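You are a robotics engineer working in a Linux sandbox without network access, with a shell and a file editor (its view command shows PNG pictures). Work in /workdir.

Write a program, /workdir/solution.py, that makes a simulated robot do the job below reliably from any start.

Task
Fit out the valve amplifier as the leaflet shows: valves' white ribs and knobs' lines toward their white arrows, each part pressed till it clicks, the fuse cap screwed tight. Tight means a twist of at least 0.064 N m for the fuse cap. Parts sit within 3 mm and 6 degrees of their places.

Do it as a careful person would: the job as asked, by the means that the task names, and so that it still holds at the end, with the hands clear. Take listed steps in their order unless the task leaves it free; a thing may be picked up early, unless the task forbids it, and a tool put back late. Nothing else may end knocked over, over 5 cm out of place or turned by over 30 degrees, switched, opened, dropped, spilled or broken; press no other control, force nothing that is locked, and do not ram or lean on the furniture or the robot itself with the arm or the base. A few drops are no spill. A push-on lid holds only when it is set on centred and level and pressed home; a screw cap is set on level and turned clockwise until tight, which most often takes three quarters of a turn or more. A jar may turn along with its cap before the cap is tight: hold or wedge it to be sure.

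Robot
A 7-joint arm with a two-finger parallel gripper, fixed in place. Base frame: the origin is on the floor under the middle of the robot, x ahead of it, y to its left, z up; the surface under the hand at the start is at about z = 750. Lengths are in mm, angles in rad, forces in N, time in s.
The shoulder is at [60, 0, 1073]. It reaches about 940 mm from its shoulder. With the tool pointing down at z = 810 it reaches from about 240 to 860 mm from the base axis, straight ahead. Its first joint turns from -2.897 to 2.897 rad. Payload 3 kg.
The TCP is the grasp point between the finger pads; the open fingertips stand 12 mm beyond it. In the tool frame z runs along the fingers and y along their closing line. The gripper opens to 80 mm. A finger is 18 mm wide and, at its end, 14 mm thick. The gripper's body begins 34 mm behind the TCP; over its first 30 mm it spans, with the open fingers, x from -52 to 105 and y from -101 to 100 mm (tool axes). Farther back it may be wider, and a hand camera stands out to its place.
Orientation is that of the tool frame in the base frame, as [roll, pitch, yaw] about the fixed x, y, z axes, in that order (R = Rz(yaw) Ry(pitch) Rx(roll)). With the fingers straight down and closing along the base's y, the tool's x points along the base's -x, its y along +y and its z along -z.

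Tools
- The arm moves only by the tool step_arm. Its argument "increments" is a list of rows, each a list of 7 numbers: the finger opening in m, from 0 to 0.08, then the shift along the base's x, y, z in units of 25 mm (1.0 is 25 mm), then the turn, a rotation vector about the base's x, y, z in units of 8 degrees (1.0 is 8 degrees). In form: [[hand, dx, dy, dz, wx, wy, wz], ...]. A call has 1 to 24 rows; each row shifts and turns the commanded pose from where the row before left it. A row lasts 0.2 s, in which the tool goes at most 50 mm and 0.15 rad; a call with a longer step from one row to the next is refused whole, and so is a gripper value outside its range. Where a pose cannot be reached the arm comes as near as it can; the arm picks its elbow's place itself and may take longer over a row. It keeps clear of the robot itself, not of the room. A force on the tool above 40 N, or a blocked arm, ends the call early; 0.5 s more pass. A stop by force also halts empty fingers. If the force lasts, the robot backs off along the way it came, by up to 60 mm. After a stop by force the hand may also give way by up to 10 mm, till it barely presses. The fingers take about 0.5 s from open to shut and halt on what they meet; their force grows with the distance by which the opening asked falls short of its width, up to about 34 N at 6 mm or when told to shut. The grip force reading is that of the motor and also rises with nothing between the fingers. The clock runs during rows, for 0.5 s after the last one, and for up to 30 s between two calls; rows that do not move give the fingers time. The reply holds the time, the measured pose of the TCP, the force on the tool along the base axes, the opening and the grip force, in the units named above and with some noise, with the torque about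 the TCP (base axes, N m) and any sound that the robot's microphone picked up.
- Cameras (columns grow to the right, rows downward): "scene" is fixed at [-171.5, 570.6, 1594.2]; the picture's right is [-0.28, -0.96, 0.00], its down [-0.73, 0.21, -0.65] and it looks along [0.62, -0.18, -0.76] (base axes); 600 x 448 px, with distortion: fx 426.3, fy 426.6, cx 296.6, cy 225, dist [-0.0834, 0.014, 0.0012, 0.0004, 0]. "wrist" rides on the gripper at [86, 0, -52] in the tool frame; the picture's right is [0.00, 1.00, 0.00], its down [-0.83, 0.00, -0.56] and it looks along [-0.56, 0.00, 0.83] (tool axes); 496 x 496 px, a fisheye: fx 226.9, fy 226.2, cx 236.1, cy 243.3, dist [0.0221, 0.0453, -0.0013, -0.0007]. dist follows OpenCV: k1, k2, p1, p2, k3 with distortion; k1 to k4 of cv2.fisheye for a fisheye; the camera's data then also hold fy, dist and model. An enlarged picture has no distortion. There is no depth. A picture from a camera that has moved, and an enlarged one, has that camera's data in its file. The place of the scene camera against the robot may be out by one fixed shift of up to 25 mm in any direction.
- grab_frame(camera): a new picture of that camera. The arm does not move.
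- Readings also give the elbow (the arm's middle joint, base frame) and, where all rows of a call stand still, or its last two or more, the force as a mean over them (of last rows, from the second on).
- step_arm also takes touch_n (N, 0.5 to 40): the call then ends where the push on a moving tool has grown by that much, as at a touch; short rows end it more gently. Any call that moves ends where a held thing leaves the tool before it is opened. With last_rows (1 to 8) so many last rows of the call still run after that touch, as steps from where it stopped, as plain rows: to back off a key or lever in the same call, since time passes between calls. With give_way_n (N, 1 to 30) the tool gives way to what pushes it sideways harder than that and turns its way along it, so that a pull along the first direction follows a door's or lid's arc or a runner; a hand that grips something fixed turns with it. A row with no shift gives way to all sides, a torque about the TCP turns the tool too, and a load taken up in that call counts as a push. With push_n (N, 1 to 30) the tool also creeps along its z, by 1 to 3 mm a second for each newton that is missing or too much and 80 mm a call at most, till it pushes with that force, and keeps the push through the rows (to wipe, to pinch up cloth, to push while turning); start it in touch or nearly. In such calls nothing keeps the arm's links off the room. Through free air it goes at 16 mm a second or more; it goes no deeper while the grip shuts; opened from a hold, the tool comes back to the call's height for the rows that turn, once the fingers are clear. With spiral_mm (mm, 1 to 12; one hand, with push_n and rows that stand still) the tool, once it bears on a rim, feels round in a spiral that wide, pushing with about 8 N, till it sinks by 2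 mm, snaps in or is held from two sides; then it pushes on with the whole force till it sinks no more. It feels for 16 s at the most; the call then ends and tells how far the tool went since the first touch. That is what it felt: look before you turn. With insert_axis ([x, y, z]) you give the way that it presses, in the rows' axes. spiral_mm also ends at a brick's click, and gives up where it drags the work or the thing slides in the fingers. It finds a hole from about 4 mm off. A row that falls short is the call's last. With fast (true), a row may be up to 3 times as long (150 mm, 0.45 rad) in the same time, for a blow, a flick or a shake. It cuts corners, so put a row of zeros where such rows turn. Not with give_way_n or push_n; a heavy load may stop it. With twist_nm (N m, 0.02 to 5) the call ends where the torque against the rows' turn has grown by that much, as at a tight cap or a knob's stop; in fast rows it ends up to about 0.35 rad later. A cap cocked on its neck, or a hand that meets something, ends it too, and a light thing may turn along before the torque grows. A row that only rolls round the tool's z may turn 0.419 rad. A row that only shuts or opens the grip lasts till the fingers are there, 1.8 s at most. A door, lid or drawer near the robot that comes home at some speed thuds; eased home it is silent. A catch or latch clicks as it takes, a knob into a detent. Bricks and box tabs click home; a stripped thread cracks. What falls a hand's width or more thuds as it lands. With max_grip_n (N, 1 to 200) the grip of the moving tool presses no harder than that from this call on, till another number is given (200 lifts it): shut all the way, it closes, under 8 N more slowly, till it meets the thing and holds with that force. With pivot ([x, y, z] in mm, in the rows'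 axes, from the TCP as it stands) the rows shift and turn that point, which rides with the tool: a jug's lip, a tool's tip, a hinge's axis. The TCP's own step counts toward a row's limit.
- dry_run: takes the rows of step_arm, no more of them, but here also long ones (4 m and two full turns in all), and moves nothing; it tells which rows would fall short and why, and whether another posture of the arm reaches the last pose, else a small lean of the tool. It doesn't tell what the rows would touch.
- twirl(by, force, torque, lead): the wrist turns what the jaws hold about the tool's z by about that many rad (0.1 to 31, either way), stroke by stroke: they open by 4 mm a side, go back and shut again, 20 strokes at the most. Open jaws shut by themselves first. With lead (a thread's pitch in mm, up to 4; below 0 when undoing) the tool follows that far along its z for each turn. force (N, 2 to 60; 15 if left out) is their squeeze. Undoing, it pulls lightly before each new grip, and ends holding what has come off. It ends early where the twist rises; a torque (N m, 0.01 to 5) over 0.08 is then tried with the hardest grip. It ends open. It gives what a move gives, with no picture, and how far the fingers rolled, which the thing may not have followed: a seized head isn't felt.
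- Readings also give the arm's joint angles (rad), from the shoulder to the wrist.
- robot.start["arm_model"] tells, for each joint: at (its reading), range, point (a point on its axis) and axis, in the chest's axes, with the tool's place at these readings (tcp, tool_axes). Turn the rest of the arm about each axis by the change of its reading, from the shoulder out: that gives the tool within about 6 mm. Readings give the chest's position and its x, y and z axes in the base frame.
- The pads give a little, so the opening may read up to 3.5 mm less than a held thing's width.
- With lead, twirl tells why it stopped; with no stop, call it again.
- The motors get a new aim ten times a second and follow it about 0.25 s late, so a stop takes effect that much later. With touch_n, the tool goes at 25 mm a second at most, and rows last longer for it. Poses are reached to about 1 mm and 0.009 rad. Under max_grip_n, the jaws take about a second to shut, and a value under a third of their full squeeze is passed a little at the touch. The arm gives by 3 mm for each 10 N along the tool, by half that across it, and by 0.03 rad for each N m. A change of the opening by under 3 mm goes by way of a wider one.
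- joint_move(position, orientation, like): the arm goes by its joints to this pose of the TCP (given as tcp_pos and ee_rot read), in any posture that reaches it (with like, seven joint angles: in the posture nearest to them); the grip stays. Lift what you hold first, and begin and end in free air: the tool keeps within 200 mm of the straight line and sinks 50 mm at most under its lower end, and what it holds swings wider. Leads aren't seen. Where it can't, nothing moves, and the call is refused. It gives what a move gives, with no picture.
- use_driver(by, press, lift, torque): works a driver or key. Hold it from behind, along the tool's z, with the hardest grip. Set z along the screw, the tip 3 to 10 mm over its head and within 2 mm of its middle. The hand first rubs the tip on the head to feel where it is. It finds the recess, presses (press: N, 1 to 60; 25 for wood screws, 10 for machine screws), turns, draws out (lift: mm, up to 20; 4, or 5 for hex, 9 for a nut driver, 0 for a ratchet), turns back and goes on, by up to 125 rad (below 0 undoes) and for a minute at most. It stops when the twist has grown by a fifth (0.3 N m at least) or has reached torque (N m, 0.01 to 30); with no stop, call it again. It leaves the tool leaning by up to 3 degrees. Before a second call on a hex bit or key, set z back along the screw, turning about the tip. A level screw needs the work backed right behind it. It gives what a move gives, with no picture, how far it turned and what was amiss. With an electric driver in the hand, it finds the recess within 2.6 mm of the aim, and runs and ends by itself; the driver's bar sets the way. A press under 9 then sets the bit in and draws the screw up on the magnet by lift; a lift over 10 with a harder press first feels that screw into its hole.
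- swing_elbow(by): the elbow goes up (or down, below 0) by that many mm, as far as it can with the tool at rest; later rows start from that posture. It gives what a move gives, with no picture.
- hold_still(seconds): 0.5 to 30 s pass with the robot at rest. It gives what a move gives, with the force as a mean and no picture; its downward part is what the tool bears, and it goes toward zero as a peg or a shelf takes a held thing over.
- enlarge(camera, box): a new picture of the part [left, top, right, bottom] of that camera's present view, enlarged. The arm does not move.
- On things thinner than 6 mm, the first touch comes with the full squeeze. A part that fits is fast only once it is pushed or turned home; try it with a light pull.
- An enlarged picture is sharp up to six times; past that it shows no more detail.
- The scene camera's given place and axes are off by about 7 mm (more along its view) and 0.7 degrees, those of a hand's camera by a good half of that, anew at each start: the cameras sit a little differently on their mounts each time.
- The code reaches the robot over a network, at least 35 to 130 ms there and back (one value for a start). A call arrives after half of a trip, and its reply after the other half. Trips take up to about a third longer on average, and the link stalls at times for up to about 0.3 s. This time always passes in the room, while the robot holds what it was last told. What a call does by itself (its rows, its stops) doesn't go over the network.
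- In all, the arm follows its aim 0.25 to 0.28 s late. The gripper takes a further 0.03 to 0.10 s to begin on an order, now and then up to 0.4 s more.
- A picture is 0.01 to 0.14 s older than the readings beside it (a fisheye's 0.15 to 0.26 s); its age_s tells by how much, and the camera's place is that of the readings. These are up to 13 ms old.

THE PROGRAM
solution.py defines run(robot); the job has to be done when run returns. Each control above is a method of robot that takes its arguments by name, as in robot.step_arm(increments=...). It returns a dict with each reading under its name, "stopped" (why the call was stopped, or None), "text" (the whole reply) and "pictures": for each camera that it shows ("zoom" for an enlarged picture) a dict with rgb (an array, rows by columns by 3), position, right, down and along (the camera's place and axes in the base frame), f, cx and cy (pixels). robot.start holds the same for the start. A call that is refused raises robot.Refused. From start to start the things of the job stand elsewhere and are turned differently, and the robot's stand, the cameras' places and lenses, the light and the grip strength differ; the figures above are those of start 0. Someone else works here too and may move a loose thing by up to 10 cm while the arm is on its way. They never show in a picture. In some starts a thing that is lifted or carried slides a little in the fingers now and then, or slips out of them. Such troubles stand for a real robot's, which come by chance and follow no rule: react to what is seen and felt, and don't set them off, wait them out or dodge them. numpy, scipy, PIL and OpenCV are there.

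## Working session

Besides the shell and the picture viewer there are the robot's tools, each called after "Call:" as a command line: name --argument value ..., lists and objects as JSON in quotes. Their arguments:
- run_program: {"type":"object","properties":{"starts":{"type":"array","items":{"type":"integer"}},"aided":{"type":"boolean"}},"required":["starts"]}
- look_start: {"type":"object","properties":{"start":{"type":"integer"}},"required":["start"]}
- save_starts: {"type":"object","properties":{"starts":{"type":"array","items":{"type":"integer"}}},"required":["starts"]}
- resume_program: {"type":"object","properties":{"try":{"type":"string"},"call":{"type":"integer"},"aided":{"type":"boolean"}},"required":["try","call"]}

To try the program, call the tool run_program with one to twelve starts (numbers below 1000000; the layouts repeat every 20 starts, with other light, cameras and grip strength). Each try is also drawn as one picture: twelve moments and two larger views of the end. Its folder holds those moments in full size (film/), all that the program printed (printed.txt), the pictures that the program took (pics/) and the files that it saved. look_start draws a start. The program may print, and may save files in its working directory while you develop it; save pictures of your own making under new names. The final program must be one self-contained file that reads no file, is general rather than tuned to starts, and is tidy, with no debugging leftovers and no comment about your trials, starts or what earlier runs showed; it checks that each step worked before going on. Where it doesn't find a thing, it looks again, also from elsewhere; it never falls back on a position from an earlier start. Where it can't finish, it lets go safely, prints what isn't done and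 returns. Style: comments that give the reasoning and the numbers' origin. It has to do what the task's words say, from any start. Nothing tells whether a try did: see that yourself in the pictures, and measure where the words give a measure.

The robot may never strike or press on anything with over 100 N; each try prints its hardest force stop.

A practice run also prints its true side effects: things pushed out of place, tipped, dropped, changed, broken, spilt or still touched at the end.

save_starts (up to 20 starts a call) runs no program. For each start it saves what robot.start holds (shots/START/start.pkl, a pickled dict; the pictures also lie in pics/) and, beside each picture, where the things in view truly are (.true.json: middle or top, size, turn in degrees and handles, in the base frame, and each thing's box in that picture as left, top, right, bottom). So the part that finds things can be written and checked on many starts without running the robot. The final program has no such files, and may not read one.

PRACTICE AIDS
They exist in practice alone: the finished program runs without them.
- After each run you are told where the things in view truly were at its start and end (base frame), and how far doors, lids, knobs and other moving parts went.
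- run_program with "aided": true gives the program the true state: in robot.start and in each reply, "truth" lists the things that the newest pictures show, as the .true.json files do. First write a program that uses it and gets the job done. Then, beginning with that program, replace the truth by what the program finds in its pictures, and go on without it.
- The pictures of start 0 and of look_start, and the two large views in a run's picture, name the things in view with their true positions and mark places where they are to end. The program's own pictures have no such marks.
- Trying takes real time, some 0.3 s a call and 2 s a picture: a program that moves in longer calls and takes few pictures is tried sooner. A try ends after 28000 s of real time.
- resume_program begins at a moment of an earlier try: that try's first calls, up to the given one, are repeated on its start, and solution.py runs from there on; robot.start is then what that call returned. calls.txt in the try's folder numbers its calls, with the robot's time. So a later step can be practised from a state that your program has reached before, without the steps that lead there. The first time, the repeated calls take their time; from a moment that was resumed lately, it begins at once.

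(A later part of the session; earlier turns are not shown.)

```bash
cd /workdir && cat src/a_head.py src/c_arm.py
```

```text
"""Fits out the valve amplifier in the leaflet's order.

Lengths are in mm, angles in degrees and forces in N unless a name says otherwise.
"""
from dataclasses import dataclass, field, replace
from itertools import product

import cv2
import numpy as np
from scipy import ndimage
from scipy.optimize import least_squares
from scipy.spatial.transform import Rotation
from scipy.stats import theilslopes

UP = np.array([0.0, 0.0, 1.0])


class Trouble(Exception):
    """A step did not work; the message says what was seen or felt."""


# ---------------------------------------------------------------- geometry

def unit(vector):
    return vector / np.maximum(np.linalg.norm(vector, axis=-1, keepdims=True), 1e-9)


def wrap(angle):
    return (angle + 180.0) % 360.0 - 180.0


def toward(angle):
    """Level unit vector(s) at that angle from the x axis."""
    a = np.radians(angle)
    return np.stack([np.cos(a), np.sin(a), np.zeros_like(a)], -1)


def bearing(vector):
    return np.degrees(np.arctan2(vector[1], vector[0]))


def spin(angle):
    """Rotation matrix about the upright."""
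    return np.column_stack([toward(angle), toward(angle + 90.0), UP])


def grid(xs, ys, z=0.0):
    """Points of a level grid, rows along y and columns along x."""
    x, y = np.meshgrid(xs, ys)
    return np.stack([x, y, np.full(x.shape, float(z))], -1)


@dataclass
class Frame:
    """The place of a thing that stands on the table: origin and turn about the upright."""
    origin: np.ndarray
    yaw: float

    def world(self, local):
        return np.asarray(local, float) @ spin(self.yaw).T + self.origin

    def local(self, points):
        return (np.asarray(points, float) - self.origin) @ spin(self.yaw)


# A tool pose is [x, y, z, heading, tilt, roll]. With tilt and roll zero the fingers point
# down and the hand camera looks along the heading. Tilt leans the hand about its closing
# line, top toward the camera's side; roll leans it the other way.
FINGERS_DOWN = np.diag([-1.0, 1.0, -1.0])
# The last joint leaves headings from about 119 degrees right of the arm's own direction to
# 200 left of it; some 15 are kept spare because the arm picks its elbow's place itself.
HEADING_RANGE = (-105.0, 185.0)


def pose_at(point, heading, tilt=0.0, roll=0.0):
    """A pose whose heading is counted on the turn that the last joint really makes."""
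    middle = bearing(point) + np.mean(HEADING_RANGE)
    return np.array([*point, middle + wrap(heading - middle), tilt, roll], float)


def axes(pose):
    """The tool's axes as columns."""
    angles = np.asarray(pose)[..., 3:] * [1, -1, 1]
    return Rotation.from_euler("ZYX", angles, degrees=True).as_matrix() @ FINGERS_DOWN


def pose_from(point, tool_axes):
    heading, pitch, roll = Rotation.from_matrix(tool_axes @ FINGERS_DOWN).as_euler("ZYX", degrees=True)
    return pose_at(point, heading, -pitch, roll)


def shifted(pose, by):
    return pose + np.r_[by, 0.0, 0.0, 0.0]


def between(start, end, step, turn):
    """Poses after start up to end, at most step mm and turn degrees apart."""
    change = end - start
    count = max(np.linalg.norm(change[:3]) / step,
                (abs(change[3]) + np.hypot(change[4], change[5])) / turn)
    shares = np.linspace(0, 1, int(np.ceil(count - 1e-9)) + 1)[1:]
    return [start + share * change for share in shares]


# From the arm model: the wrist's middle lies 207 behind the TCP and 88 toward the shoulder,
# and at most 719 from the shoulder. 705 keeps the elbow from locking straight.
SHOULDER = np.array([60.0, 0.0, 1073.0])


def in_reach(pose):
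    along = axes(pose)[:, 2]
    flange = pose[:3] - 207 * along - SHOULDER
    wrist = flange - 88 * unit(flange - (flange @ along) * along)
    turned = pose[3] - bearing(pose)
    return 250 < np.linalg.norm(wrist) < 705 and HEADING_RANGE[0] <= turned <= HEADING_RANGE[1]


# ---------------------------------------------------------------- the arm

class Arm:
    """Moves the tool by absolute poses and takes pictures with the hand camera."""

    # The arm gives 0.3 mm/N along the tool by its data; with the pads it measures about 0.5.
    GIVE = 0.5

    def __init__(self, robot):
        self.robot = robot
        self.reading = robot.start
        self.aim = self.pose            # the commanded pose, which rows are counted from
        self.jaws = min(robot.start["opening"], 80.0)
        self.mount = np.zeros(6)        # how the hand camera really sits, see View.remount
        self.sounds = ""

    @property
    def pose(self):
        return measured_pose(self.reading)

    @property
    def force(self):
        return np.array(self.reading.get("mean force", self.reading["contact_force"]), float)

    @property
    def opening(self):
        return self.reading["opening"]

    @property
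    def clicked(self):
        """A part snaps as it clicks home, and pops if it comes out again."""
        return self.sounds.rfind("snap") > self.sounds.rfind("pop")

    def follow(self, poses, rest=0, **guards):
        """One row for each pose, then rest rows at rest. Returns why it stopped, or None."""
        poses = list(poses)
        poses += [poses[-1] if poses else self.aim] * rest
        for first in range(0, len(poses), 24):
            start, rows = self.aim, []
            for pose in poses[first:first + 24]:
                turn = Rotation.from_matrix(axes(pose) @ axes(self.aim).T).as_rotvec(degrees=True)
                rows.append([self.jaws / 1000, *((pose - self.aim)[:3] / 25).tolist(), *(turn / 8).tolist()])
                self.aim = pose.copy()
            self.reading = self.robot.step_arm(increments=rows, **guards)
            self.sounds += " ".join(line for line in self.reading["text"].splitlines() if "heard" in line)
            why = self.reading["stopped"] or ("out of reach" if "out of reach" in self.reading["text"] else None)
            if why and "row's line" in why and np.allclose(start[3:], self.aim[3:]):
                # After a touch the commanded pose lies on the line, as far along as the tool got.
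                along = unit((self.aim - start)[:3])
                self.aim = shifted(self.aim, along * ((self.pose - self.aim)[:3] @ along))
            elif why:
                self.aim = self.pose
            elif "push_n" in guards:
                self.aim = shifted(self.pose, -self.GIVE * self.force[2] * UP)
            if why:
                return why
        return None

    def move(self, *goals, step=45.0, turn=8.4, rest=0, **guards):
        """Straight from goal to goal; the last row of each leg is halved to round it off less."""
        poses, last = [], self.aim
        for goal in goals:
            leg = between(last, goal, step, turn)
            if len(leg) > 1 and step > 20:
                leg.insert(-1, (leg[-2] + 2 * leg[-1]) / 3)
            poses, last = poses + leg, goal
        return self.follow(poses, rest, **guards)

    def settle(self):
        """Wait while the arm creeps on after a long move: a picture is 0.2 s older than its given place."""
        for _ in range(4):
            before = self.pose
            self.follow([], rest=1)
            change = np.abs(self.pose - before)
            if change[:3].max() < 0.35 and change[3:].max() < 0.12:    # three times the readings' noise
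                break

    def unstick(self):
        """Let the next move make up for most of what the last one fell short by."""
        self.aim = shifted(self.aim, 0.7 * (self.pose - self.aim)[:3])

    def trim(self, goal, point=np.zeros(3), within=0.6):
        """Bring a point (tool axes) over its place in the goal pose; joint friction leaves 1-2 mm."""
        for _ in range(3):
            error = self.pose[:3] + axes(self.pose) @ point - goal[:3] - axes(goal) @ point
            if np.linalg.norm(error[:2]) < within:
                break
            self.aim = shifted(goal, 0.7 * error)   # a full correction tends to overshoot
            self.move(goal, rest=1)

    def grip(self, opening, force=None):
        self.jaws = float(np.clip(opening, 0, 80))
        self.follow([], rest=2, **({"max_grip_n": force} if force else {}))

    def picture(self, camera="wrist"):
        picture = self.robot.grab_frame(camera=camera)["pictures"][camera]
        return View(picture, self.reading, self.mount) if camera == "wrist" else View(picture)

    def zoom(self, points):
        """An enlarged picture from the hand camera that takes in these points."""
        start = self.robot.start
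        lens = View(start["pictures"]["wrist"], start, self.mount)
        # Carry the points back to the start pose, for which the camera's data are at hand.
        in_tool = (np.reshape(points, (-1, 3)) - self.pose[:3]) @ axes(self.pose)
        pixels = lens.project(in_tool @ axes(lens.pose).T + lens.pose[:3])
        size = lens.rgb.shape[0] - 1
        half = np.clip(np.ptp(pixels, axis=0).max() / 2, size / 12, size * 0.3)   # sharp up to 6 times
        middle = np.clip((pixels.min(0) + pixels.max(0)) / 2, half, size - half)
        box = [int(v) for v in np.r_[middle - half, middle + half]]
        return View(self.robot.enlarge(camera="wrist", box=box)["pictures"]["zoom"], self.reading, self.mount)


CAMERA = np.array([86.0, 0.0, -52.0])   # the hand camera in tool axes


def looking_at(point, distance, heading, tilt=0.0, slant=34.0):
    """The pose whose camera sees the point from that distance, slant degrees off the tool's z.

    34 degrees is the middle of the picture.
    """
    pose = pose_at(point, heading, tilt)
    ray = np.array([-np.sin(np.radians(slant)), 0.0, np.cos(np.radians(slant))])
    return pose_at(point - axes(pose) @ (CAMERA + distance * ray), heading, tilt)
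```

```bash
cd /workdir && cat src/f_kinds.py src/g_plan.py src/i_bench.py
```

```text
# ---------------------------------------------------------------- the parts

@dataclass(frozen=True, eq=False)
class Kind:
    """A kind of part. All are round; heights count from the foot (a valve's spigot tip).

    Shapes and colours were measured in close pictures, seats by touch.
    """
    name: str
    outline: tuple      # (height, radius) from the foot up: the room that it takes
    rims: tuple         # the same for the circles that show as edges
    patch: tuple        # the same for the two ends of a band of even colour
    colour: tuple       # that colour, see tint
    grips: tuple        # heights for the TCP, the firmest first; the pads reach 12 lower
    width: float        # what the opening reads when it is held
    stands: float       # its foot over the table, on the board or in the tray
    sits: float         # its foot over the table once it is home
    entry: float        # how far above home it first meets its seat
    mark: float = None  # where its rib or line has to point, in the chassis frame
    sinks: float = -1.0  # up to this height its seat hides it
    squeeze: float = 25.0
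    sure: float = 0.26  # the least rating that counts as seen, see match

    @property
    def levels(self):
        """Where its foot may be: a thin foot needs its hole, a wide one can stand on the table too."""
        return (self.stands, 0.0) if self.outline[0][1] > 5 else (self.stands,)

    @property
    def height(self):
        return self.outline[-1][0]

    @property
    def radius(self):
        return max(radius for _, radius in self.outline)


def valve(name, glass, getter, colour, grips):
    """Valves share a base; they differ in its colour, the glass and the silver getter on top."""
    # Their arrows are in front of the sockets.
    return Kind(name, ((0, 4), (13.9, 4), (14, 15), (32, 15), (32.1, 13), *glass), ((15.2, 14.8), (32, 14.5), *getter),
                ((17, 14.8), (30, 14.8)), colour, grips, width=26.0, stands=6.0, sits=55.7, entry=14.0, mark=-90.0)


FUSE = Kind("fuse", ((0, 3.2), (32, 3.2)), ((0.3, 3.1), (5, 3.0), (25.8, 3.1), (31.4, 3.1)),
            ((15, 3), (23, 3)), (-0.3, 0.02, -0.03),
            (35.5,), width=5.9, stands=6.0, sits=54.0, entry=23.0, sinks=24.0, squeeze=15.0)
JEWEL = Kind("lamp jewel", ((0, 10.4), (10, 10.4), (10.9, 8.8), (16.5, 7.8), (20, 3.5)),
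             ((-0.3, 10.4), (10.9, 8.8), (16.5, 7.8), (20, 3.5)), ((15, 8), (19, 4.5)), (-1.55, 1.37, -0.1),
             (14.5, 16.5), width=18.7, stands=6.0, sits=58.4, entry=14.0)
CAP = Kind("fuse cap", ((0, 11.5), (20.8, 11.5), (22, 4)), ((-0.4, 11.4), (20.8, 11.35)),
           ((3, 11.4), (19, 11.4)), (-1.55, 0.14, -0.18),
           (18.0, 21.0), width=22.2, stands=6.0, sits=72.7, entry=13.5, sure=0.42)
KNOB = Kind("pointer knob", ((0, 13), (3, 13), (3.5, 10.6), (19.3, 9.8)), ((1.5, 13), (3.5, 10.6), (19.15, 9.1)),
            ((19.2, 3), (19.2, 7.5)), (0.0, 0.01, -0.05),
            (18.0, 21.0, 24.0), width=19.6, stands=6.0, sits=57.7, entry=12.0, mark=90.0)   # arrows behind
CAPACITOR = Kind("capacitor", ((0, 17), (56.7, 17)), ((0.8, 16.9), (55.15, 17.1), (56.65, 13.55)),
                 ((44, 17), (56.6, 15)), (-0.3, 0.25, -1.45),
                 (46.0, 52.0, 56.0), width=33.5, stands=20.0, sits=54.4, entry=11.0, sinks=12.0)
SHIELD = Kind("valve shield", ((0, 19.8), (77.7, 19.8)), ((-0.5, 19.8), (75.45, 19.8), (77.55, 17.75), (77.6, 8)),
              ((77.6, 10), (77.6, 16)), (-0.65, 0.07, 0.06),
              (66.0, 73.0, 77.0), width=39.5, stands=20.0, sits=54.3, entry=71.0)
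PREAMP = valve("preamp valve", ((61, 13), (69, 6)), ((60.5, 12.8), (66.2, 11.7)),
               (-1.48, 0.14, -0.19), (56.0, 62.0, 65.0))
OUTPUT = valve("output valve", ((82, 13.5), (90, 6)), ((81.2, 13.3), (87, 12.2)),
               (-1.12, 0.36, -0.42), (76.0, 83.0))
RECTIFIER = valve("rectifier valve", ((69, 19), (83, 13.5), (94, 13.5), (102, 6)), ((93.6, 13.4), (98.6, 11.9)),
                  (-1.35, 0.76, -0.24), (95.5,))
VALVES = (PREAMP, OUTPUT, RECTIFIER)
FUSE_STAND = ((0, 8.9), (11.6, 8.9))    # the black block that the fuse is stuck in

# The leaflet's steps 2 to 8 (step 1 is the bare chassis): what goes where.
STEPS = [(FUSE, HOLDER), (JEWEL, PILOT), (CAP, HOLDER),
         *[(KNOB, shaft) for shaft in SHAFTS],
         *[(CAPACITOR, cup) for cup in CUPS],
         *[(PREAMP, socket) for socket in SOCKETS[3:]],
         *[(SHIELD, socket) for socket in SOCKETS[3:]],
         (RECTIFIER, SOCKETS[0]), *[(OUTPUT, socket) for socket in SOCKETS[1:3]]]


@dataclass(eq=False)
class Part:
    """A part and its place, in the base frame or, while it is held, in tool axes."""
    kind: Kind
    foot: np.ndarray
    turn: np.ndarray = field(default_factory=lambda: np.eye(3))   # columns: mark, sideways, axis
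    sunk: float = -1.0    # up to this height it is hidden in a stand or a seat

    @property
    def middle(self):
        return self.at(self.kind.height / 2 * UP)

    @property
    def top(self):
        return self.at(self.kind.height * UP)

    def overlaps(self, other):
        return np.linalg.norm((self.foot - other.foot)[:2]) < self.kind.radius + other.kind.radius - 3

    def at(self, local):
        return np.asarray(local, float) @ self.turn.T + self.foot

    def moved(self, shift=np.zeros(3), rotation=np.zeros(3)):
        """Shifted, and turned about its middle by a rotation vector."""
        turn = Rotation.from_rotvec(rotation, degrees=True).as_matrix()
        return Part(self.kind, self.middle + shift + turn @ (self.foot - self.middle), turn @ self.turn, self.sunk)

    def box(self, margin):
        reach = self.kind.radius + margin
        return self.at(corners([(-reach, -reach, 0), (reach, reach, self.kind.height)]))

    def in_tool(self, pose):
        return Part(self.kind, (self.foot - pose[:3]) @ axes(pose), axes(pose).T @ self.turn)

    def in_room(self, pose):
        return Part(self.kind, axes(pose) @ self.foot + pose[:3], axes(pose) @ self.turn)

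    def pose_to_put(self, foot, turn):
        """The tool pose that brings this held part to that place."""
        tool = turn @ self.turn.T
        return pose_from(foot - tool @ self.foot, tool)


# ---------------------------------------------------------------- keeping clear

def round_points(outline):
    """Points about 5 mm apart on the side and the top of an upright round thing."""
    heights, radii = np.transpose(outline)
    rings = [(z, np.interp(z, heights, radii)) for z in np.arange(heights[0], heights[-1], 8.0)]
    rings += [*outline, *[(heights[-1], r) for r in np.arange(1.0, radii[-1], 6.0)]]
    return np.vstack([r * toward(np.linspace(0, 360, int(1.3 * r) + 3, endpoint=False)) + z * UP for z, r in rings])


def block_points(low, high, bottom, top):
    """Points on the top and the sides of a level box."""
    xs, ys = (np.linspace(a, b, int((b - a) / 7) + 2) for a, b in zip(low, high))
    lid = grid(xs, ys)
    rim = np.vstack([lid[0], lid[-1], lid[:, 0], lid[:, -1]])
    return np.vstack([lid.reshape(-1, 3) + top * UP, *[rim + z * UP for z in np.arange(top - 12, bottom, -12)]])


def chassis_points():
    posts = [(HOLDER, ((DECK, 11.5), (67, 11.5), (67.1, 7), (77, 7))),
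             (PILOT, ((DECK, 10.6), (57, 10.6), (57.1, 5), (72, 5))),
             *[(shaft, ((DECK, 7), (58, 7), (58.1, 3.2), (70, 3.2))) for shaft in SHAFTS],
             *[(socket, ((DECK, 17), (SOCKET_TOP, 16))) for socket in SOCKETS],
             *[(cup, ((DECK, 21), (65, 21))) for cup in CUPS]]
    return np.vstack([block_points((-160, -85), (160, 85), 0, DECK),
                      *[block_points(low, high, DECK, 111.0) for low, high in TRANSFORMERS],
                      *[round_points(outline) + [*place[:2], 0] for place, outline in posts]])


def leaflet_points():
    across, up = np.linspace(-SHEET_HALF_WIDTH, SHEET_HALF_WIDTH, 43), np.linspace(SHEET_LOW, SHEET_HIGH, 39)
    # Its prop runs from the top edge down to the table some 45 mm farther back.
    prop = on_sheet(across, SHEET_HIGH)[:, None] + np.linspace(0, 1, 20)[:, None] * [0, 45, -265]
    return np.vstack([on_sheet(*np.meshgrid(across, up)), prop[[0, -1]].reshape(-1, 3)])


def clearance(poses, points, opening, held=None):
    """The least gap (up to 30) between the points and the hand, with its part, at these poses.

    The fingers are placed more exactly than the far ends of the hand, so their gap counts double.
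    """
    low, high = np.moveaxis(hand_boxes(opening), 1, 0)
    weight = np.where(np.arange(len(low)) < 4, 1.0, 2.0)
    least = 30.0
    for pose, tool in zip(poses, axes(np.array(poses))):
        local = (points - pose[:3]) @ tool
        local = local[(np.abs(local[:, :2]) < 140).all(1) & (local[:, 2] < 140)]
        close = local[local[:, 2] < 30, None]
        gaps = np.linalg.norm(np.maximum(np.maximum(low - close, close - high), 0), axis=-1) * weight
        least = gaps.min(initial=least)
        if held:
            x, y, z = ((local - held.foot) @ held.turn).T
            gaps = np.hypot(np.maximum(np.hypot(x, y) - held.kind.radius, 0), z - np.clip(z, 0, held.kind.height))
            least = gaps.min(initial=least)
    return float(least)


ROOMY, TIGHT = 9.0, 3.0   # gaps: ample, and the least that the errors of sight and arm allow
SPARE = 11.0              # the open fingers stand this much wider than the part


def rating(pose, points, opening):
    """The cost of working straight down onto this pose: 0 where it is roomy, inf where it can't be."""
    if not (in_reach(pose) and in_reach(shifted(pose, 110 * UP))):
        return np.inf
    gap = clearance([shifted(pose, rise * UP) for rise in (0, 15, 40)], points, opening)
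    return np.inf if gap < TIGHT else 6.0 * max(ROOMY - gap, 0)


def best_placing(held, foot, yaw, points, heading):
    """Cost and pose for putting the held part upright at foot: turned to yaw or, with yaw None,
    so that the hand heads as nearly along heading as there is room."""
    points = points[np.linalg.norm((points - foot)[:, :2], axis=1) > 9]   # not the seat itself
    if yaw is None:
        plain = heading - held.pose_to_put(foot, np.eye(3))[3]
        options = [(0.05 * abs(turn), plain + turn) for turn in sorted(range(-100, 101, 10), key=abs)]
    else:
        options = [(0.0, yaw)]
    best = (np.inf, None)
    for cost, angle in options:
        if cost < best[0]:
            pose = held.pose_to_put(foot, spin(angle))
            best = min(best, (cost + rating(pose, points, held.kind.width + SPARE), pose), key=lambda b: b[0])
    return best


def best_grasp(part, points, heading, onward):
    """Cost and pose of the best grasp from above of an upright part.

    heading is the preferred one; onward(held) is the cost of putting the part down so held.
    A tilt leaves the pads upright and gains reach. A roll tips the part, so it comes last.
    """
    options = [(0.08 * abs(turn) + 0.3 * abs(tilt) + 4.0 * rank + (25 + 2.0 * abs(roll) if roll else 0),
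                turn, tilt, roll, height)
               for turn in range(-120, 121, 6) for tilt in (0, 8, 16, 24, -8) for roll in (0, -5, 5, -10, 10, -15, 15)
               for rank, height in enumerate(part.kind.grips)]
    best = (np.inf, None)
    for cost, turn, tilt, roll, height in sorted(options):
        if cost >= best[0]:
            break
        pose = pose_at(part.at(height * UP), heading + turn, tilt, roll)
        cost += rating(pose, points, part.kind.width + SPARE)
        if cost < best[0]:
            cost += onward(part.in_tool(pose_at(pose[:3], heading + turn, tilt)))
            best = min(best, (cost, pose), key=lambda b: b[0])
    return best


def route(start, goal, floor, points, opening, held, front):
    """Corners of a way that goes up, across and down, at floor or as much higher as leaves 14 mm of room.

    Where the leaflet is in the way it bends toward front.
    """
    def level(pose, height):
        return np.r_[pose[:2], height, pose[3:]]

    lowest = max(start[2], goal[2], floor)
    options = [(rise + 0.5 * bend, rise, bend) for rise in np.arange(0, 1140 - lowest, 10) for bend in (0, 70, 140)]
    for _, rise, bend in sorted(options) or [(0, 0, 0)]:
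        first, last = level(start, lowest + rise), level(goal, lowest + rise)
        way = [first, shifted((first + last) / 2, bend * front), last] if bend else [first, last]
        poses = [first] + [pose for a, b in zip(way, way[1:]) for pose in between(a, b, 15.0, 8.0)]
        if all(clearance(poses[k::4], points, opening, held) >= 14 for k in range(min(4, len(poses)))):
            return way + [goal]
    raise Trouble("there is no clear way for the hand")


# ---------------------------------------------------------------- knowing the bench

# Where to look for parts, as (u, v, height) in the chassis frame, turn and slant of the view.
# The first looks go to the two sides of the chassis, where there is room to lay parts out;
# tall parts hide one another, so that side is seen from above too. The rest go all round.
FIRST_LOOKS = [((-290, -110, 10), 0, 18), ((310, -35, 60), 0, 25), ((310, -35, 60), 0, 8)]
MORE_LOOKS = [(spot, turn, slant) for turn, slant in ((0, 20), (40, 30), (-40, 30))
              for spot in ((-290, -110, 10), (310, -35, 60), (0, -200, 10), (-290, 90, 10), (290, -220, 10))]
TALLEST = RECTIFIER.stands + RECTIFIER.height


class Bench:
    """What is known about the things on the table, and the looks that find it out."""

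    def __init__(self, robot):
        self.arm = Arm(robot)
        self.chassis = self.leaflet = None
        self.white = None     # how the white sockets look in this light
        self.loose = []       # parts seen on the table
        self.fitted = []      # parts on the chassis, in its frame
        self.stands = []      # points of the fuse's stand, once the fuse is out of it
        self.held = None      # the part in the fingers, in tool axes

    @property
    def heading(self):
        """The heading at which the camera is in front of the chassis and looks at it."""
        return self.chassis.yaw + 90

    def fixtures(self):
        """Points of all that stays where it is."""
        own = [chassis_points(), *[part.at(round_points(part.kind.outline)) for part in self.fitted]]
        return np.vstack([self.chassis.world(np.vstack(own)), self.leaflet.world(leaflet_points())])

    def obstacles(self, without=None):
        rest = [part for part in self.loose if not (without and part.overlaps(without))]
        return np.vstack([self.fixtures(), *self.stands, *[part.at(round_points(part.kind.outline)) for part in rest]])

    # ---- moving about

    def check_hold(self):
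        if self.held and self.arm.opening < 0.7 * self.held.kind.width:
            name, self.held = self.held.kind.name, None
            raise Trouble(f"the {name} has left the fingers")

    def go(self, *goals, **how):
        """A move that should meet nothing."""
        why = self.arm.move(*goals, **how)
        self.check_hold()
        if why:
            raise Trouble(f"a move was {why}")

    def travel(self, goal):
        """Go to goal above everything known, and above any part that may have been overlooked."""
        arm = self.arm
        hanging = max(12.0, self.held.foot[2] if self.held else 0.0)
        floor = self.chassis.origin[2] + TALLEST + 12 + hanging
        self.go(*route(arm.aim, goal, floor, self.obstacles(), max(arm.jaws, arm.opening), self.held,
                       -toward(self.heading)), rest=1)
        arm.settle()
        self.check_hold()

    def soar(self, goal):
        """Go to goal while nothing is known yet, no lower than the leaflet's top allows."""
        start = self.arm.aim
        height = max(start[2], goal[2], TABLE_Z + 330)
        self.go(np.r_[start[:2], height, start[3:]], np.r_[goal[:2], height, goal[3:]], goal, rest=2)

    def look_from(self, point, distance, turn, slant, tilt=0.0):
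        """Bring the camera there (see looking_at); False if the hand has no reach or room for it."""
        for lean in (tilt, tilt + 12):     # leaning gains reach; the line of sight stays the same
            pose = looking_at(point, distance, self.heading + turn, lean, slant + lean - tilt)
            if in_reach(pose) and clearance([pose], self.obstacles(), self.arm.jaws) > 20:
                self.travel(pose)
                return True
        return False

    # ---- getting one's bearings

    def outlooks(self):
        """Pairs of pictures in which to search for the chassis: those of the start, then from all round."""
        arm, start = self.arm, self.arm.robot.start
        yield View(start["pictures"]["wrist"], start), View(start["pictures"]["scene"])
        for angle in (0, 50, 100, -50, -100):
            self.soar(pose_at(380 * toward(angle) + (TABLE_Z + 400) * UP, angle))
            yield arm.picture(), arm.picture("scene")

    def find_bearings(self):
        """Find the chassis and the leaflet, and calibrate the hand camera."""
        for views in self.outlooks():
            _, rough = max((spot_chassis(view) for view in views), key=lambda found: found[0])
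            over = None if rough is None else pose_at(rough.world([0, -60, 330]), rough.yaw + 90)
            if over is None or not in_reach(over):
                continue
            for pose in (over, shifted(over, 50 * UP - 70 * toward(over[3]))):
                self.soar(pose)
                overview = self.arm.picture()
                sockets, self.chassis = find_sockets(overview, rough)
                sheet, self.leaflet = find_leaflet([overview], self.chassis)
                # True matches score about 0.7 and 0.5.
                if sockets > 0.5 and sheet > 0.3 and self.calibrate():
                    overview.remount(self.arm.mount)
                    _, self.leaflet = find_leaflet([overview], self.chassis, self.leaflet)
                    return
        raise Trouble("the amplifier and its leaflet are not to be seen")

    def calibrate(self):
        """Fit the chassis and the camera's mount to the pin holes, seen from five sides.

        The mount is off by some 4 mm and 0.4 degrees, and the parts need about 1 mm.
        """
        arm, sightings = self.arm, []
        row = SOCKETS[[0, -1]] + [[-25, 0, 0], [25, 0, 0]]
        for distance, turn, slant, tilt in ((280, 0, 25, 0), (220, 75, 30, 0), (210, 10, 34, 15),
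                                            (230, -10, 20, -15), (220, -75, 30, 0)):
            if self.look_from(self.chassis.world(SOCKETS[2]), distance, turn, slant, tilt):
                view = arm.zoom(self.chassis.world(row))
                holes = pin_holes(view, self.chassis, SOCKETS, 12)
                if len(holes) >= 16:
                    sightings.append((view, holes))
                    self.chassis, _, _ = fit_chassis(sightings[:1], self.chassis, arm.mount, PLACE_ONLY)
        if len(sightings) < 4:
            return False
        chassis, mount, miss = fit_chassis(sightings, self.chassis, arm.mount, WITH_HEIGHT)
        # The views tell the table's height only to 3 mm, so the given one stands unless it is plainly off.
        if abs(chassis.origin[2] - self.chassis.origin[2]) < 5:
            chassis, mount, miss = fit_chassis(sightings, self.chassis, arm.mount, WITH_MOUNT)
        if miss > 0.3:    # a sound fit misses by less than 0.1
            return False
        self.chassis, arm.mount = chassis, mount
        tops = chassis.world((SOCKETS[:, None] + 12.5 * toward(np.arange(0, 360, 10))).reshape(-1, 3))
        self.white = np.median(np.vstack([view.sample(tops[view.shows(tops)]) for view, _ in sightings]), 0)
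        return True

    def follow_chassis(self, place):
        """Check by the empty sockets near a place that the chassis has stayed put, and follow it if not."""
        near = SOCKETS[np.argsort(np.linalg.norm(SOCKETS[:, :2] - place[:2], axis=1))[:3]]
        view = self.arm.zoom(self.chassis.world(np.vstack([near + [20, 20, 0], near - [20, 20, 0]])))
        holes = pin_holes(view, self.chassis, SOCKETS, 12)
        if len(holes) >= 16:     # two sockets, for the turn
            seen, _, miss = fit_chassis([(view, holes)], self.chassis, self.arm.mount, PLACE_ONLY)
            spot = [*place[:2], SOCKET_TOP]
            # One view is good to 2.5 mm, the calibration to less than 1.
            if miss < 0.3 and np.linalg.norm(seen.world(spot) - self.chassis.world(spot)) > 3.0:
                self.chassis = seen

    # ---- finding parts

    def note_parts(self, spot, half):
        """Take a picture of the table within half of spot and note the parts in it. Returns both.

        A note that isn't confirmed stays: its part may just be hidden, and the hand must spare it.
        """
        view = self.arm.zoom(spot + corners([(-0.75 * half, -0.75 * half, 0), (0.75 * half, 0.75 * half, 0)]))
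        wanted = [kind for kind, _ in STEPS[len(self.fitted):]]
        kinds = []
        for kind in dict.fromkeys(wanted):
            gaps = [np.linalg.norm((part.foot - spot)[:2]) for part in self.loose if part.kind is kind]
            # A kind that is all accounted for elsewhere could only give false hits here.
            if len(gaps) < wanted.count(kind) or min(gaps) < half + 100:
                kinds.append(kind)
        seen = find_parts(view, kinds, np.r_[spot[:2], self.chassis.origin[2]], half, self.white, self.fixtures())
        for index, part in enumerate(seen):
            # Until its mark has been read, take a part to stand as it will on the chassis.
            part = part.moved(rotation=(self.chassis.yaw + (part.kind.mark or 0.0)) * UP)
            seen[index] = with_mark(view, part) or part
            self.loose = [old for old in self.loose if not (old.kind is part.kind and old.overlaps(part))]
            self.loose.append(seen[index])
        return seen

    def survey(self, looks, until=None):
        """Take these looks, or as many as it takes to see a part of the kind until."""
        for spot, turn, slant in looks:
            if any(part.kind is until for part in self.loose):
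                return
            if self.look_from(self.chassis.world(spot), 300, turn, slant):
                self.note_parts(self.chassis.world(spot), 150)

    def confirm(self, part, turn):
        """Look at a noted part from nearer by. Returns it as seen now, or None if it is gone."""
        # Ribs and colours show from the side; the thin fuse's place shows best from above.
        slants = (12, 30) if part.kind is FUSE else (30, 12)
        for side, slant in (*product([turn], slants), (turn + 40, 25), (turn - 40, 25)):
            if self.look_from(part.middle, 220, side, slant):
                seen = [new for new in self.note_parts(part.middle, 110) if new.kind is part.kind]
                again = next((new for new in seen if new.overlaps(part)), None)
                wanted = sum(kind is part.kind for kind, _ in STEPS[len(self.fitted):])
                if again or len(seen) >= wanted:    # it is there, or all of its kind are elsewhere
                    break
        else:
            again = None
        if part in self.loose:
            self.loose.remove(part)
        return again
```

View /workdir/runs/028_start200/film.png

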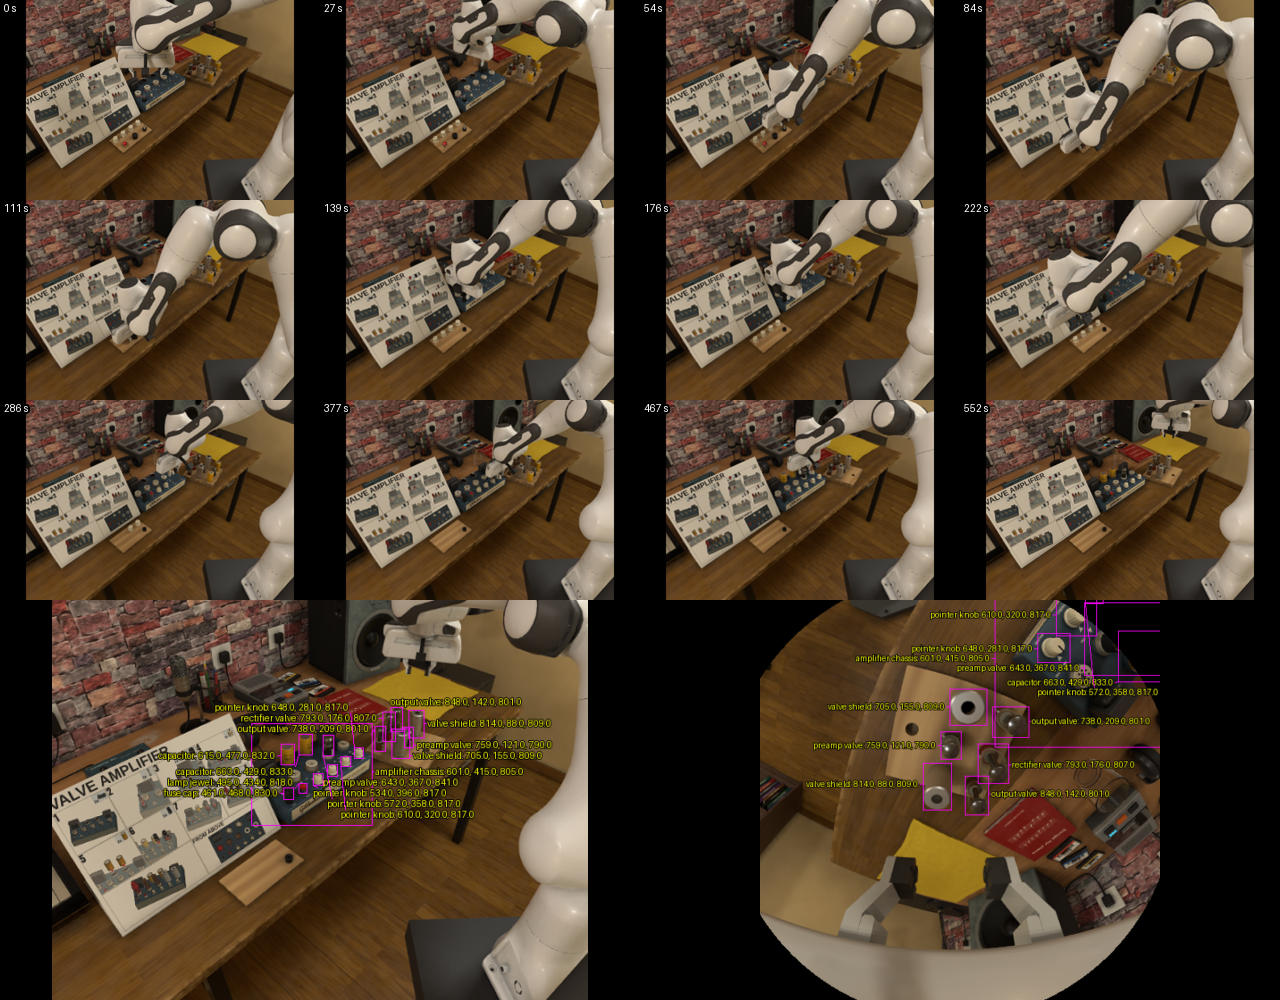

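```bash
cd /workdir && ls runs/028_start200 runs/028_start200/film; ls runs/028_start200/pics | tail -40; tail -90 runs/028_start200/calls.txt | cut -c1-220
```

```text
runs/028_start200:
calls.txt
film
film.png
pics
printed.txt
solution.py

runs/028_start200/film:
00_0s.png
01_27s.png
02_54s.png
03_84s.png
04_111s.png
05_139s.png
06_176s.png
07_222s.png
08_286s.png
09_377s.png
10_467s.png
11_552s.png
325_zoom.json
325_zoom.png
326_zoom.json
326_zoom.png
333_zoom.json
333_zoom.png
337_zoom.json
337_zoom.png
340_zoom.json
340_zoom.png
346_zoom.json
346_zoom.png
347_zoom.json
347_zoom.png
355_zoom.json
355_zoom.png
359_zoom.json
359_zoom.png
362_zoom.json
362_zoom.png
368_zoom.json
368_zoom.png
372_zoom.json
372_zoom.png
377_zoom.json
377_zoom.png
380_zoom.json
380_zoom.png
385_zoom.json
385_zoom.png
389_zoom.json
389_zoom.png
394_zoom.json
394_zoom.png
397_zoom.json
397_zoom.png
402_zoom.json
402_zoom.png
406_zoom.json
406_zoom.png
274 415.1 s step_arm
275 415.9 s step_arm
276 416.0 s enlarge
277 419.0 s step_arm
278 419.9 s step_arm
279 420.0 s enlarge
280 422.5 s step_arm
281 423.9 s step_arm
282 425.6 s step_arm
283 429.4 s step_arm
284 430.3 s step_arm
285 430.4 s enlarge
286 430.7 s enlarge
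287 432.3 s step_arm
288 433.7 s step_arm
289 435.6 s step_arm
290 436.8 s step_arm
291 438.4 s step_arm
292 439.9 s step_arm
293 440.0 s enlarge
294 443.4 s step_arm
295 444.3 s step_arm
296 444.4 s enlarge
297 447.6 s step_arm
298 448.5 s step_arm
299 448.6 s enlarge
300 451.2 s step_arm
301 452.9 s step_arm
302 454.5 s step_arm
303 457.8 s step_arm
304 458.6 s step_arm
305 458.7 s enlarge
306 459.0 s enlarge
307 460.6 s step_arm
308 462.2 s step_arm
309 464.1 s step_arm
310 465.5 s step_arm
311 467.2 s step_arm
312 468.7 s step_arm
313 468.9 s enlarge
314 471.9 s step_arm
315 472.8 s step_arm
316 473.6 s step_arm
317 473.7 s enlarge
318 478.1 s step_arm
319 479.0 s step_arm
320 479.1 s enlarge
321 481.6 s step_arm
322 482.7 s step_arm
323 486.1 s step_arm
324 487.0 s step_arm
325 487.8 s step_arm
326 488.1 s enlarge
327 492.6 s step_arm
328 493.4 s step_arm
329 493.5 s enlarge
330 496.1 s step_arm
331 497.1 s step_arm
332 501.4 s step_arm
333 502.3 s step_arm
334 502.4 s enlarge
335 507.6 s step_arm
336 508.5 s step_arm
337 508.7 s enlarge
338 511.3 s step_arm
339 512.3 s step_arm
340 514.8 s step_arm
341 515.7 s step_arm
342 515.8 s enlarge
343 519.4 s step_arm
344 520.2 s step_arm
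345 520.3 s enlarge
346 522.9 s step_arm
347 524.0 s step_arm
348 527.2 s step_arm
349 528.1 s step_arm
350 528.2 s enlarge
351 532.9 s step_arm
352 533.8 s step_arm
353 533.9 s enlarge
354 536.5 s step_arm
355 537.5 s step_arm
356 541.0 s step_arm
357 541.9 s step_arm
358 542.0 s enlarge
359 546.7 s step_arm
360 547.5 s step_arm
361 547.6 s enlarge
362 550.3 s step_arm
363 552.3 s step_arm
```

```bash
cd /workdir && cat build.sh && ls src && cat src/z*watch* 2>/dev/null | head -150
```

```text
#!/bin/bash
# build.sh [tail]: without a tail, the final program
cd /workdir; cat src/[a-y]_*.py > solution.py
if [ -n "$1" ]; then cat src/z_dev.py src/zz_$1.py >> solution.py; fi
python3 -m py_compile solution.py && wc -l solution.py
a_head.py
b_view.py
c_arm.py
d_chassis.py
e_leaflet.py
f_kinds.py
g_plan.py
h_sight.py
i_bench.py
j_job.py
z_dev.py
zz_aided.py
zz_fault.py
zz_survey.py
zz_watch.py
import traceback
_Job, _run = Job, run
def nearest(spy, part):
    T = [t for t in spy.truth if t['name'] == part.kind.name]
    t = min(T, key=lambda t: np.linalg.norm(t['centre'] - part.middle), default=None)
    if t is None: return ''
    e = part.middle - t['centre']
    return f"err {e} tilt {t['tilt']} yaw {wrap(bearing(part.turn[:, 0]) - t['yaw'] - part.kind.mark) if part.kind.mark else 0:.1f}" + (' !!OFF' if np.abs(e).max() > 2.6 or t['tilt'] > 2 else '')
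class Job(_Job):
    def tag(self, what, part=None, **more):
        self.arm.robot.tag = dict(what=what, mount=self.arm.mount, chassis=(self.chassis.origin, self.chassis.yaw), leaflet=(self.leaflet.origin, self.leaflet.yaw), white=self.white, part=part and (part.kind.name, part.foot.copy(), part.turn.copy()), **more)
    def calibrate(self):
        ok = super().calibrate(); log('CAL', ok, self.chassis, self.arm.mount[:3], np.degrees(self.arm.mount[3:]), self.leaflet, self.white); return ok
    def note_parts(self, spot, half):
        self.tag('note', spot=spot, half=half); t = time.time(); seen = super().note_parts(spot, half)
        log('NOTE', half, len(seen), 'loose', len(self.loose), f'{time.time() - t:.1f}s')
        for p in seen:
            n = nearest(self.arm.robot, p)
            if '!!' in n or half > 120: log('    ', p.kind.name, self.chassis.local(p.foot), n)
        return seen
    def plan(self, part, place):
        t = time.time(); r = super().plan(part, place); log('PLAN', part.kind.name, round(r[0], 1), r[1], nearest(self.arm.robot, part), f'{time.time() - t:.1f}s'); self.tag('pre', part); return r
    def look_in_hand(self):
        old = self.held; self.tag('hand', old.in_room(self.arm.pose)); super().look_in_hand()
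        e = self.held.foot - old.foot
        log('HAND', old.kind.name, nearest(self.arm.robot, old.in_room(self.arm.pose)), '->', nearest(self.arm.robot, self.held.in_room(self.arm.pose))[-9:], f'!!SLID {e}' if np.abs(e).max() > 0.1 else '')
    def follow_chassis(self, place):
        old = self.chassis; self.tag('seat'); super().follow_chassis(place)
        if self.chassis is not old: log('!!CHASSIS', old, self.chassis)
    def on_seat(self, kind, place):
        foot, yaw = self.seat(kind, place); self.tag('done', Part(kind, foot, spin(yaw or 0.0)))
        for p in super().on_seat(kind, place):
            log('SEAT', kind.name, p and (round(p.foot[2] - foot[2], 1), round(wrap(bearing(p.turn[:, 0]) - (yaw or 0)), 1), nearest(self.arm.robot, p)), repr(self.arm.sounds)); yield p
    def work(self):
        try: super().work()
        except Exception: log('!!STOP', traceback.format_exc()); raise
    def attempt(self, kind, place, number):
        log('STEP', kind.name, place[:2], number)
        try: super().attempt(kind, place, number)
        except Trouble as e:
            log('!!TROUBLE', e); self.tag('trouble'); self.arm.picture(); self.arm.picture('scene')
            log('!!truth', [(t['centre'], t['tilt']) for t in self.arm.robot.truth if t['name'] == kind.name]); raise
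def run(robot):
    spy = Spy(robot)
    try: _run(spy)
    except Exception: log('!!CRASH', traceback.format_exc()); print(traceback.format_exc()[-600:])
    finally: spy.save()
```

```bash
cd /workdir && cat src/h_sight.py
```

```text
# ---------------------------------------------------------------- seeing parts

LEVEL = np.eye(6)[:2]    # the freedoms of a standing part: shifts along x and y


def in_sight(part, view, points):
    """Which of these points (in the part's frame) neither the part itself nor the hand hides."""
    rims = np.array(part.kind.rims, float)
    rays = (view.centre - part.foot) @ part.turn - points
    rises = np.geomspace(0.3, np.ptp(rims[:, 0]), 24)[:, None]
    x, y, z = np.moveaxis(points[:, None] + rises * (rays / rays[:, 2:])[:, None], -1, 0)
    return ~(np.hypot(x, y) < np.interp(z, *rims.T, 0, 0) - 0.15).any(1) & view.shows(part.at(points))


def contour(part, view):
    """Points (in the part's frame) and tangents of those of its rims and side lines that show."""
    eye = (view.centre - part.foot) @ part.turn
    rims = np.array(part.kind.rims, float)
    angles = bearing(eye) + np.arange(0, 360, 10.0)
    points = [radius * toward(angles) + height * UP for height, radius in rims]
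    tangents = [toward(angles + 90)] * len(rims)
    for (low, wide), (high, narrow) in zip(rims, rims[1:]):
        # Rays graze a cone at this angle to either side of the direction toward the eye.
        cosine = (wide + (eye[2] - low) * (narrow - wide) / (high - low)) / (np.hypot(*eye[:2]) + 1e-9)
        if high - low > 2.5 and abs(cosine) < 0.8:
            shares = np.linspace(0.1, 0.9, int(np.clip(12 * (high - low) / (wide + narrow), 4, 16)))[:, None]
            for side in toward(bearing(eye) + np.degrees(np.arccos(cosine)) * np.array([-1, 1])):
                start, end = wide * side + low * UP, narrow * side + high * UP
                points.append(start + shares * (end - start))
                tangents.append(np.tile(unit(end - start), (len(shares), 1)))
    points, tangents = np.vstack(points), np.vstack(tangents)
    seen = in_sight(part, view, points) & (points[:, 2] >= part.sunk)
    return points[seen], tangents[seen]


def fit_part(view, part, freedoms=LEVEL, reach=4):
    """Move the part's model until its contour lies on the picture's edges. Returns score and part.

    Each freedom is a row of shift and rotation vector; up to reach times each is searched.
    The score is 0.35 to 0.7 for a true match and near 0 for clutter.
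    """
    value, scale = 0.0, view.scale(part.middle)
    for blur in (0.7, 0.35, 0.15):
        points, tangents = contour(part, view)
        if len(points) < 30:
            return 0.0, part
        pixels = view.project(part.at(points))
        across = -doubled(*unit(view.project(part.at(points + 0.1 * tangents)) - pixels).T)
        slopes = np.array([view.project(part.moved(*np.split(row, 2)).at(points)) - pixels for row in freedoms])
        edges = view.edges(blur / scale)

        def score(rows):
            return (read_at(edges, pixels + np.tensordot(rows, slopes, 1)) * across).sum(-1).mean(-1)

        starts = np.array(list(product(np.linspace(-reach, reach, 3 * reach + 1), repeat=len(freedoms))))
        best, value = climb(score, starts[score(starts).argmax()], [blur / 2] * len(freedoms), 2)
        part, reach = part.moved(*np.split(best @ freedoms, 2)), 0
    return value, part


def tint(rgb, white):
    """Lightness, redness and blueness as logarithms against white, which cancels the light."""
    red, green, blue = np.log((rgb + 10) / (white + 10))
    return np.array([green, red - green, blue - green])


def colour_miss(view, part, white):
    """How far the part's colour is off, in units of what shade and reflections can change."""
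    kind = part.kind
    angles = bearing((view.centre - part.foot) @ part.turn) + np.linspace(-50, 50, 9)
    points = np.vstack([radius * toward(angles) + height * UP for height, radius in np.linspace(*kind.patch, 4)])
    points = points[in_sight(part, view, points)]
    if len(points) < 12:
        return np.inf
    seen = tint(np.median(view.sample(part.at(points)), 0), white)
    # Cameras differ most in how they render strong colours.
    leeway = np.array([0.5, 0.12, 0.15]) + np.abs(kind.colour[1:]).max() * np.array([0, 0.2, 0.2])
    return np.abs((seen - kind.colour) / leeway).max()


def match(view, part, white, reach=2):
    """Fit a standing part, and rate it by both its edges and its colour."""
    score, part = fit_part(view, part, reach=reach)
    miss = colour_miss(view, part, white)
    return (score - 0.1 * miss if miss < 1.6 else 0.0), part


def rim_peaks(view, rims, spot, half):
    """Likely places around spot for the foot of a thing with these rims, from circles in top views."""
    pitch = 0.8
    span = np.arange(-half, half, pitch)
    ring = grid(*[np.arange(-26, 27) * pitch] * 2)
    total = 0.0
    for height, radius in rims:
        edges = edge_map(view.sample(spot + grid(span, span, height)), 1.0)
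        weight = np.exp(-(np.linalg.norm(ring, axis=-1) - radius) ** 2)
        kernel = doubled(*np.moveaxis(unit(ring), -1, 0)[:2]) * (weight / weight.sum())[..., None]
        total = total + sum(cv2.filter2D(edges[..., k], -1, kernel[..., k]) for k in (0, 1)) / len(rims)
    rows, columns = np.nonzero((total == ndimage.maximum_filter(total, 11)) & (total > 0.1))
    return (spot + grid(span, span)[rows, columns])[np.argsort(-total[rows, columns])[:25]]


def off_sight_line(view, point, others):
    """How far the others lie from the line of sight to point."""
    return np.linalg.norm(np.cross(others - view.centre, unit(point - view.centre)), axis=-1)


def ring_tint(view, middle, white):
    """The tint of a level ring of radius 6.5, which fits on the fuse's stand and on a valve's top."""
    return tint(np.percentile(view.sample(middle + 6.5 * toward(np.arange(0, 360, 15))), 60, axis=0), white)


def likely_feet(view, kind, spot, half, white):
    """Places within half of spot where a part of this kind may stand."""
    if kind is FUSE:
        # Its black stand is easier to see, and glints don't mimic it. In red that measures -1.0
        # to -1.6 against white, other round things -0.85 or more.
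        return [foot for foot in rim_peaks(view, FUSE_STAND, spot, half)
                if ring_tint(view, foot + FUSE_STAND[-1][0] * UP, white)[:2].sum() < -0.95]
    # From above only its dark top (-0.7 or less) tells a valve from a capacitor.
    return [foot for foot in rim_peaks(view, kind.rims, spot, half)
            if kind not in VALVES or ring_tint(view, foot + (kind.height - 2) * UP, white)[0] < -0.55]


def find_parts(view, kinds, spot, half, white, fixed):
    """The upright parts of these kinds within half of a spot on the table, the surest first.

    fixed holds points of the chassis and the leaflet, whose fittings and drawings look like parts.
    """
    rated = []
    for kind in kinds:
        for level in kind.levels:
            # A part just outside the window would fall inside it if taken to stand lower.
            for foot in likely_feet(view, kind, spot + level * UP, half if level else half - 20, white):
                part = Part(kind, foot, sunk=FUSE_STAND[-1][0] if kind is FUSE else -1.0)
                if colour_miss(view, part, white) < 3 and off_sight_line(view, part.top, fixed).min() > 8:
                    rate, part = match(view, part, white, reach=0 if kind is FUSE else 2)
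                    rated.append((rate - (0 if level else 0.06), part))
    parts = []
    # Tall parts come first: a valve's dark top passes for the cap.
    for rate, part in sorted(rated, key=lambda found: (found[1].kind.height < 40, -found[0])):
        # Two readings of one thing share its place or the line of sight to its top.
        twice = any(part.overlaps(other) or off_sight_line(view, part.top, other.top) < other.kind.radius
                    for other in parts)
        if rate > part.kind.sure and not twice and view.shows(np.array([part.foot, part.top])).all():
            parts.append(part)
    return parts


def read_rib(view, part):
    """The angle of a valve's white rib from the model's mark, or None if it doesn't show."""
    # Farther round than 80 degrees the white socket shows beside the base.
    angles = bearing((view.centre - part.foot) @ part.turn) + np.arange(-80.0, 80.1, 0.5)
    # The rib is a bar 3 mm (11 degrees) wide; its outline is centred on its own middle, at radius 15.8.
    points = 15.8 * toward(angles) + np.arange(23.0, 31.0)[:, None, None] * UP
    blue = np.log(np.median(view.sample(part.at(points))[..., 2], 0) + 10)
    bar = ndimage.uniform_filter1d(blue, 12)
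    lead = np.minimum(bar[28:-28] - bar[:-56], bar[28:-28] - bar[56:])    # against 14 degrees to each side
    peak = lead.argmax() + 28
    if lead.max() < 0.35:
        return None
    near = slice(peak - 24, peak + 25)
    weight = np.clip((blue[near] - blue[peak]) / lead.max() + 0.7, 0, 0.4)
    return wrap(weight @ angles[near] / weight.sum())


KNOB_TOP = 19.4


def line_slant(view, part):
    """The angle, up to some 20 degrees, of a knob's black line from the model's mark, or None."""
    along, across = np.arange(-6.0, 10.0, 0.25), np.arange(-6.0, 6.01, 0.1)
    light = lightness(view.sample(part.at(grid(along, across, KNOB_TOP))))
    # The line is 2 mm wide and has the same cream on both sides, unlike a shadow or the knob's edge.
    bar = ndimage.uniform_filter1d(light, 8, axis=0)
    left, right = bar[:-44] - bar[22:-22], bar[44:] - bar[22:-22]
    lead = np.minimum(left, right) - np.abs(left - right)
    cuts = np.nonzero(lead.max(0) > 0.2)[0]
    if len(cuts) < 12:    # 3 mm of its 9
        return None
    middles = []
    for cut in cuts:
        row = lead[:, cut].argmax() + 22
        near = slice(row - 20, row + 21)
        weight = np.clip((bar[row, cut] - light[near, cut]) / lead[:, cut].max() + 0.75, 0, 0.5)
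        middles.append(weight @ across[near] / weight.sum())
    return np.degrees(np.arctan(theilslopes(middles, along[cuts])[0]))


def read_line(view, part):
    """The same wherever the line points: it starts from the darkest spoke of the knob's top."""
    spokes = np.linspace(3, 7, 9)[:, None, None] * toward(np.arange(0.0, 360, 5)) + KNOB_TOP * UP
    light = lightness(view.sample(part.at(spokes))).mean(0)
    angle = 5.0 * np.argmax(np.minimum(np.roll(light, 8), np.roll(light, -8)) - light)
    for _ in range(2):
        slant = line_slant(view, part.moved(rotation=angle * part.turn[:, 2]))
        if slant is None:
            return None
        angle += slant
    return wrap(angle)


def with_mark(view, part):
    """The part turned so that its mark lies where the picture has it, or None."""
    angle = 0.0 if part.kind.mark is None else (read_line if part.kind is KNOB else read_rib)(view, part)
    return None if angle is None else part.moved(rotation=angle * part.turn[:, 2])


def as_held(view, part, tool):
    """The part in the fingers as the view has it; tool holds the tool's axes.

    One view can hardly tell a slide toward the camera from one upward, so the simplest account
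    wins: no slide, then one along a single axis, then one with a tilt.
    """
    x, y, z, tilt = *np.hstack([tool.T, np.zeros((3, 3))]), np.r_[0, 0, 0, 2 * tool[:, 1]]
    fits = [(max(fit_part(view, part, np.array([x, y]), 1)[0], 0.2), part)]
    for freedoms, reach, doubt in (([z, y / 12], 12, 0.04), ([x, y / 8], 8, 0.08), ([x, z, tilt], 6, 0.16)):
        score, slid = fit_part(view, part, np.array(freedoms), reach)
        if np.linalg.norm(slid.foot - part.foot) > 2.5:    # less is within the errors of sight
            fits.append((score - doubt, slid))
    part = max(fits, key=lambda fit: fit[0])[1]
    return part.moved(rotation=turn_in_hand(view, part) * part.turn[:, 2])


def turn_in_hand(view, part):
    """The best guess of how far the held part's mark lies from the model's."""
    angle, trust = None, 0.0
    if part.kind is KNOB:       # its flutes turn it by a few degrees as the fingers shut
        angle, trust = line_slant(view, fit_part(view, part, reach=3)[1]), 1.0
    if part.kind in VALVES:     # this reading and the one before the grasp are each good to 1.2 degrees
        base = Part(replace(part.kind, rims=part.kind.rims[:2]), part.foot, part.turn)    # the fingers hide the glass
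        angle, trust = read_rib(view, fit_part(view, base, reach=2)[1]), 0.5
    return trust * angle if angle is not None and abs(angle) < 10 else 0.0


def as_seated(view, part):
    """The part as it stands on or up to 15 mm over its seat, with its mark read, or None."""
    sideways = unit(np.cross(part.middle - view.centre, UP))
    score, seen = fit_part(view, part.moved(5 * UP), np.array([[*UP, 0, 0, 0], [*sideways / 5, 0, 0, 0]]), 10)
    # A bare seat can score 0.3 and a part hardly under 0.35; a mark that shows is proof of its own.
    return with_mark(view, seen) if score > (0.33 if part.kind.mark is None else 0.22) else None
```

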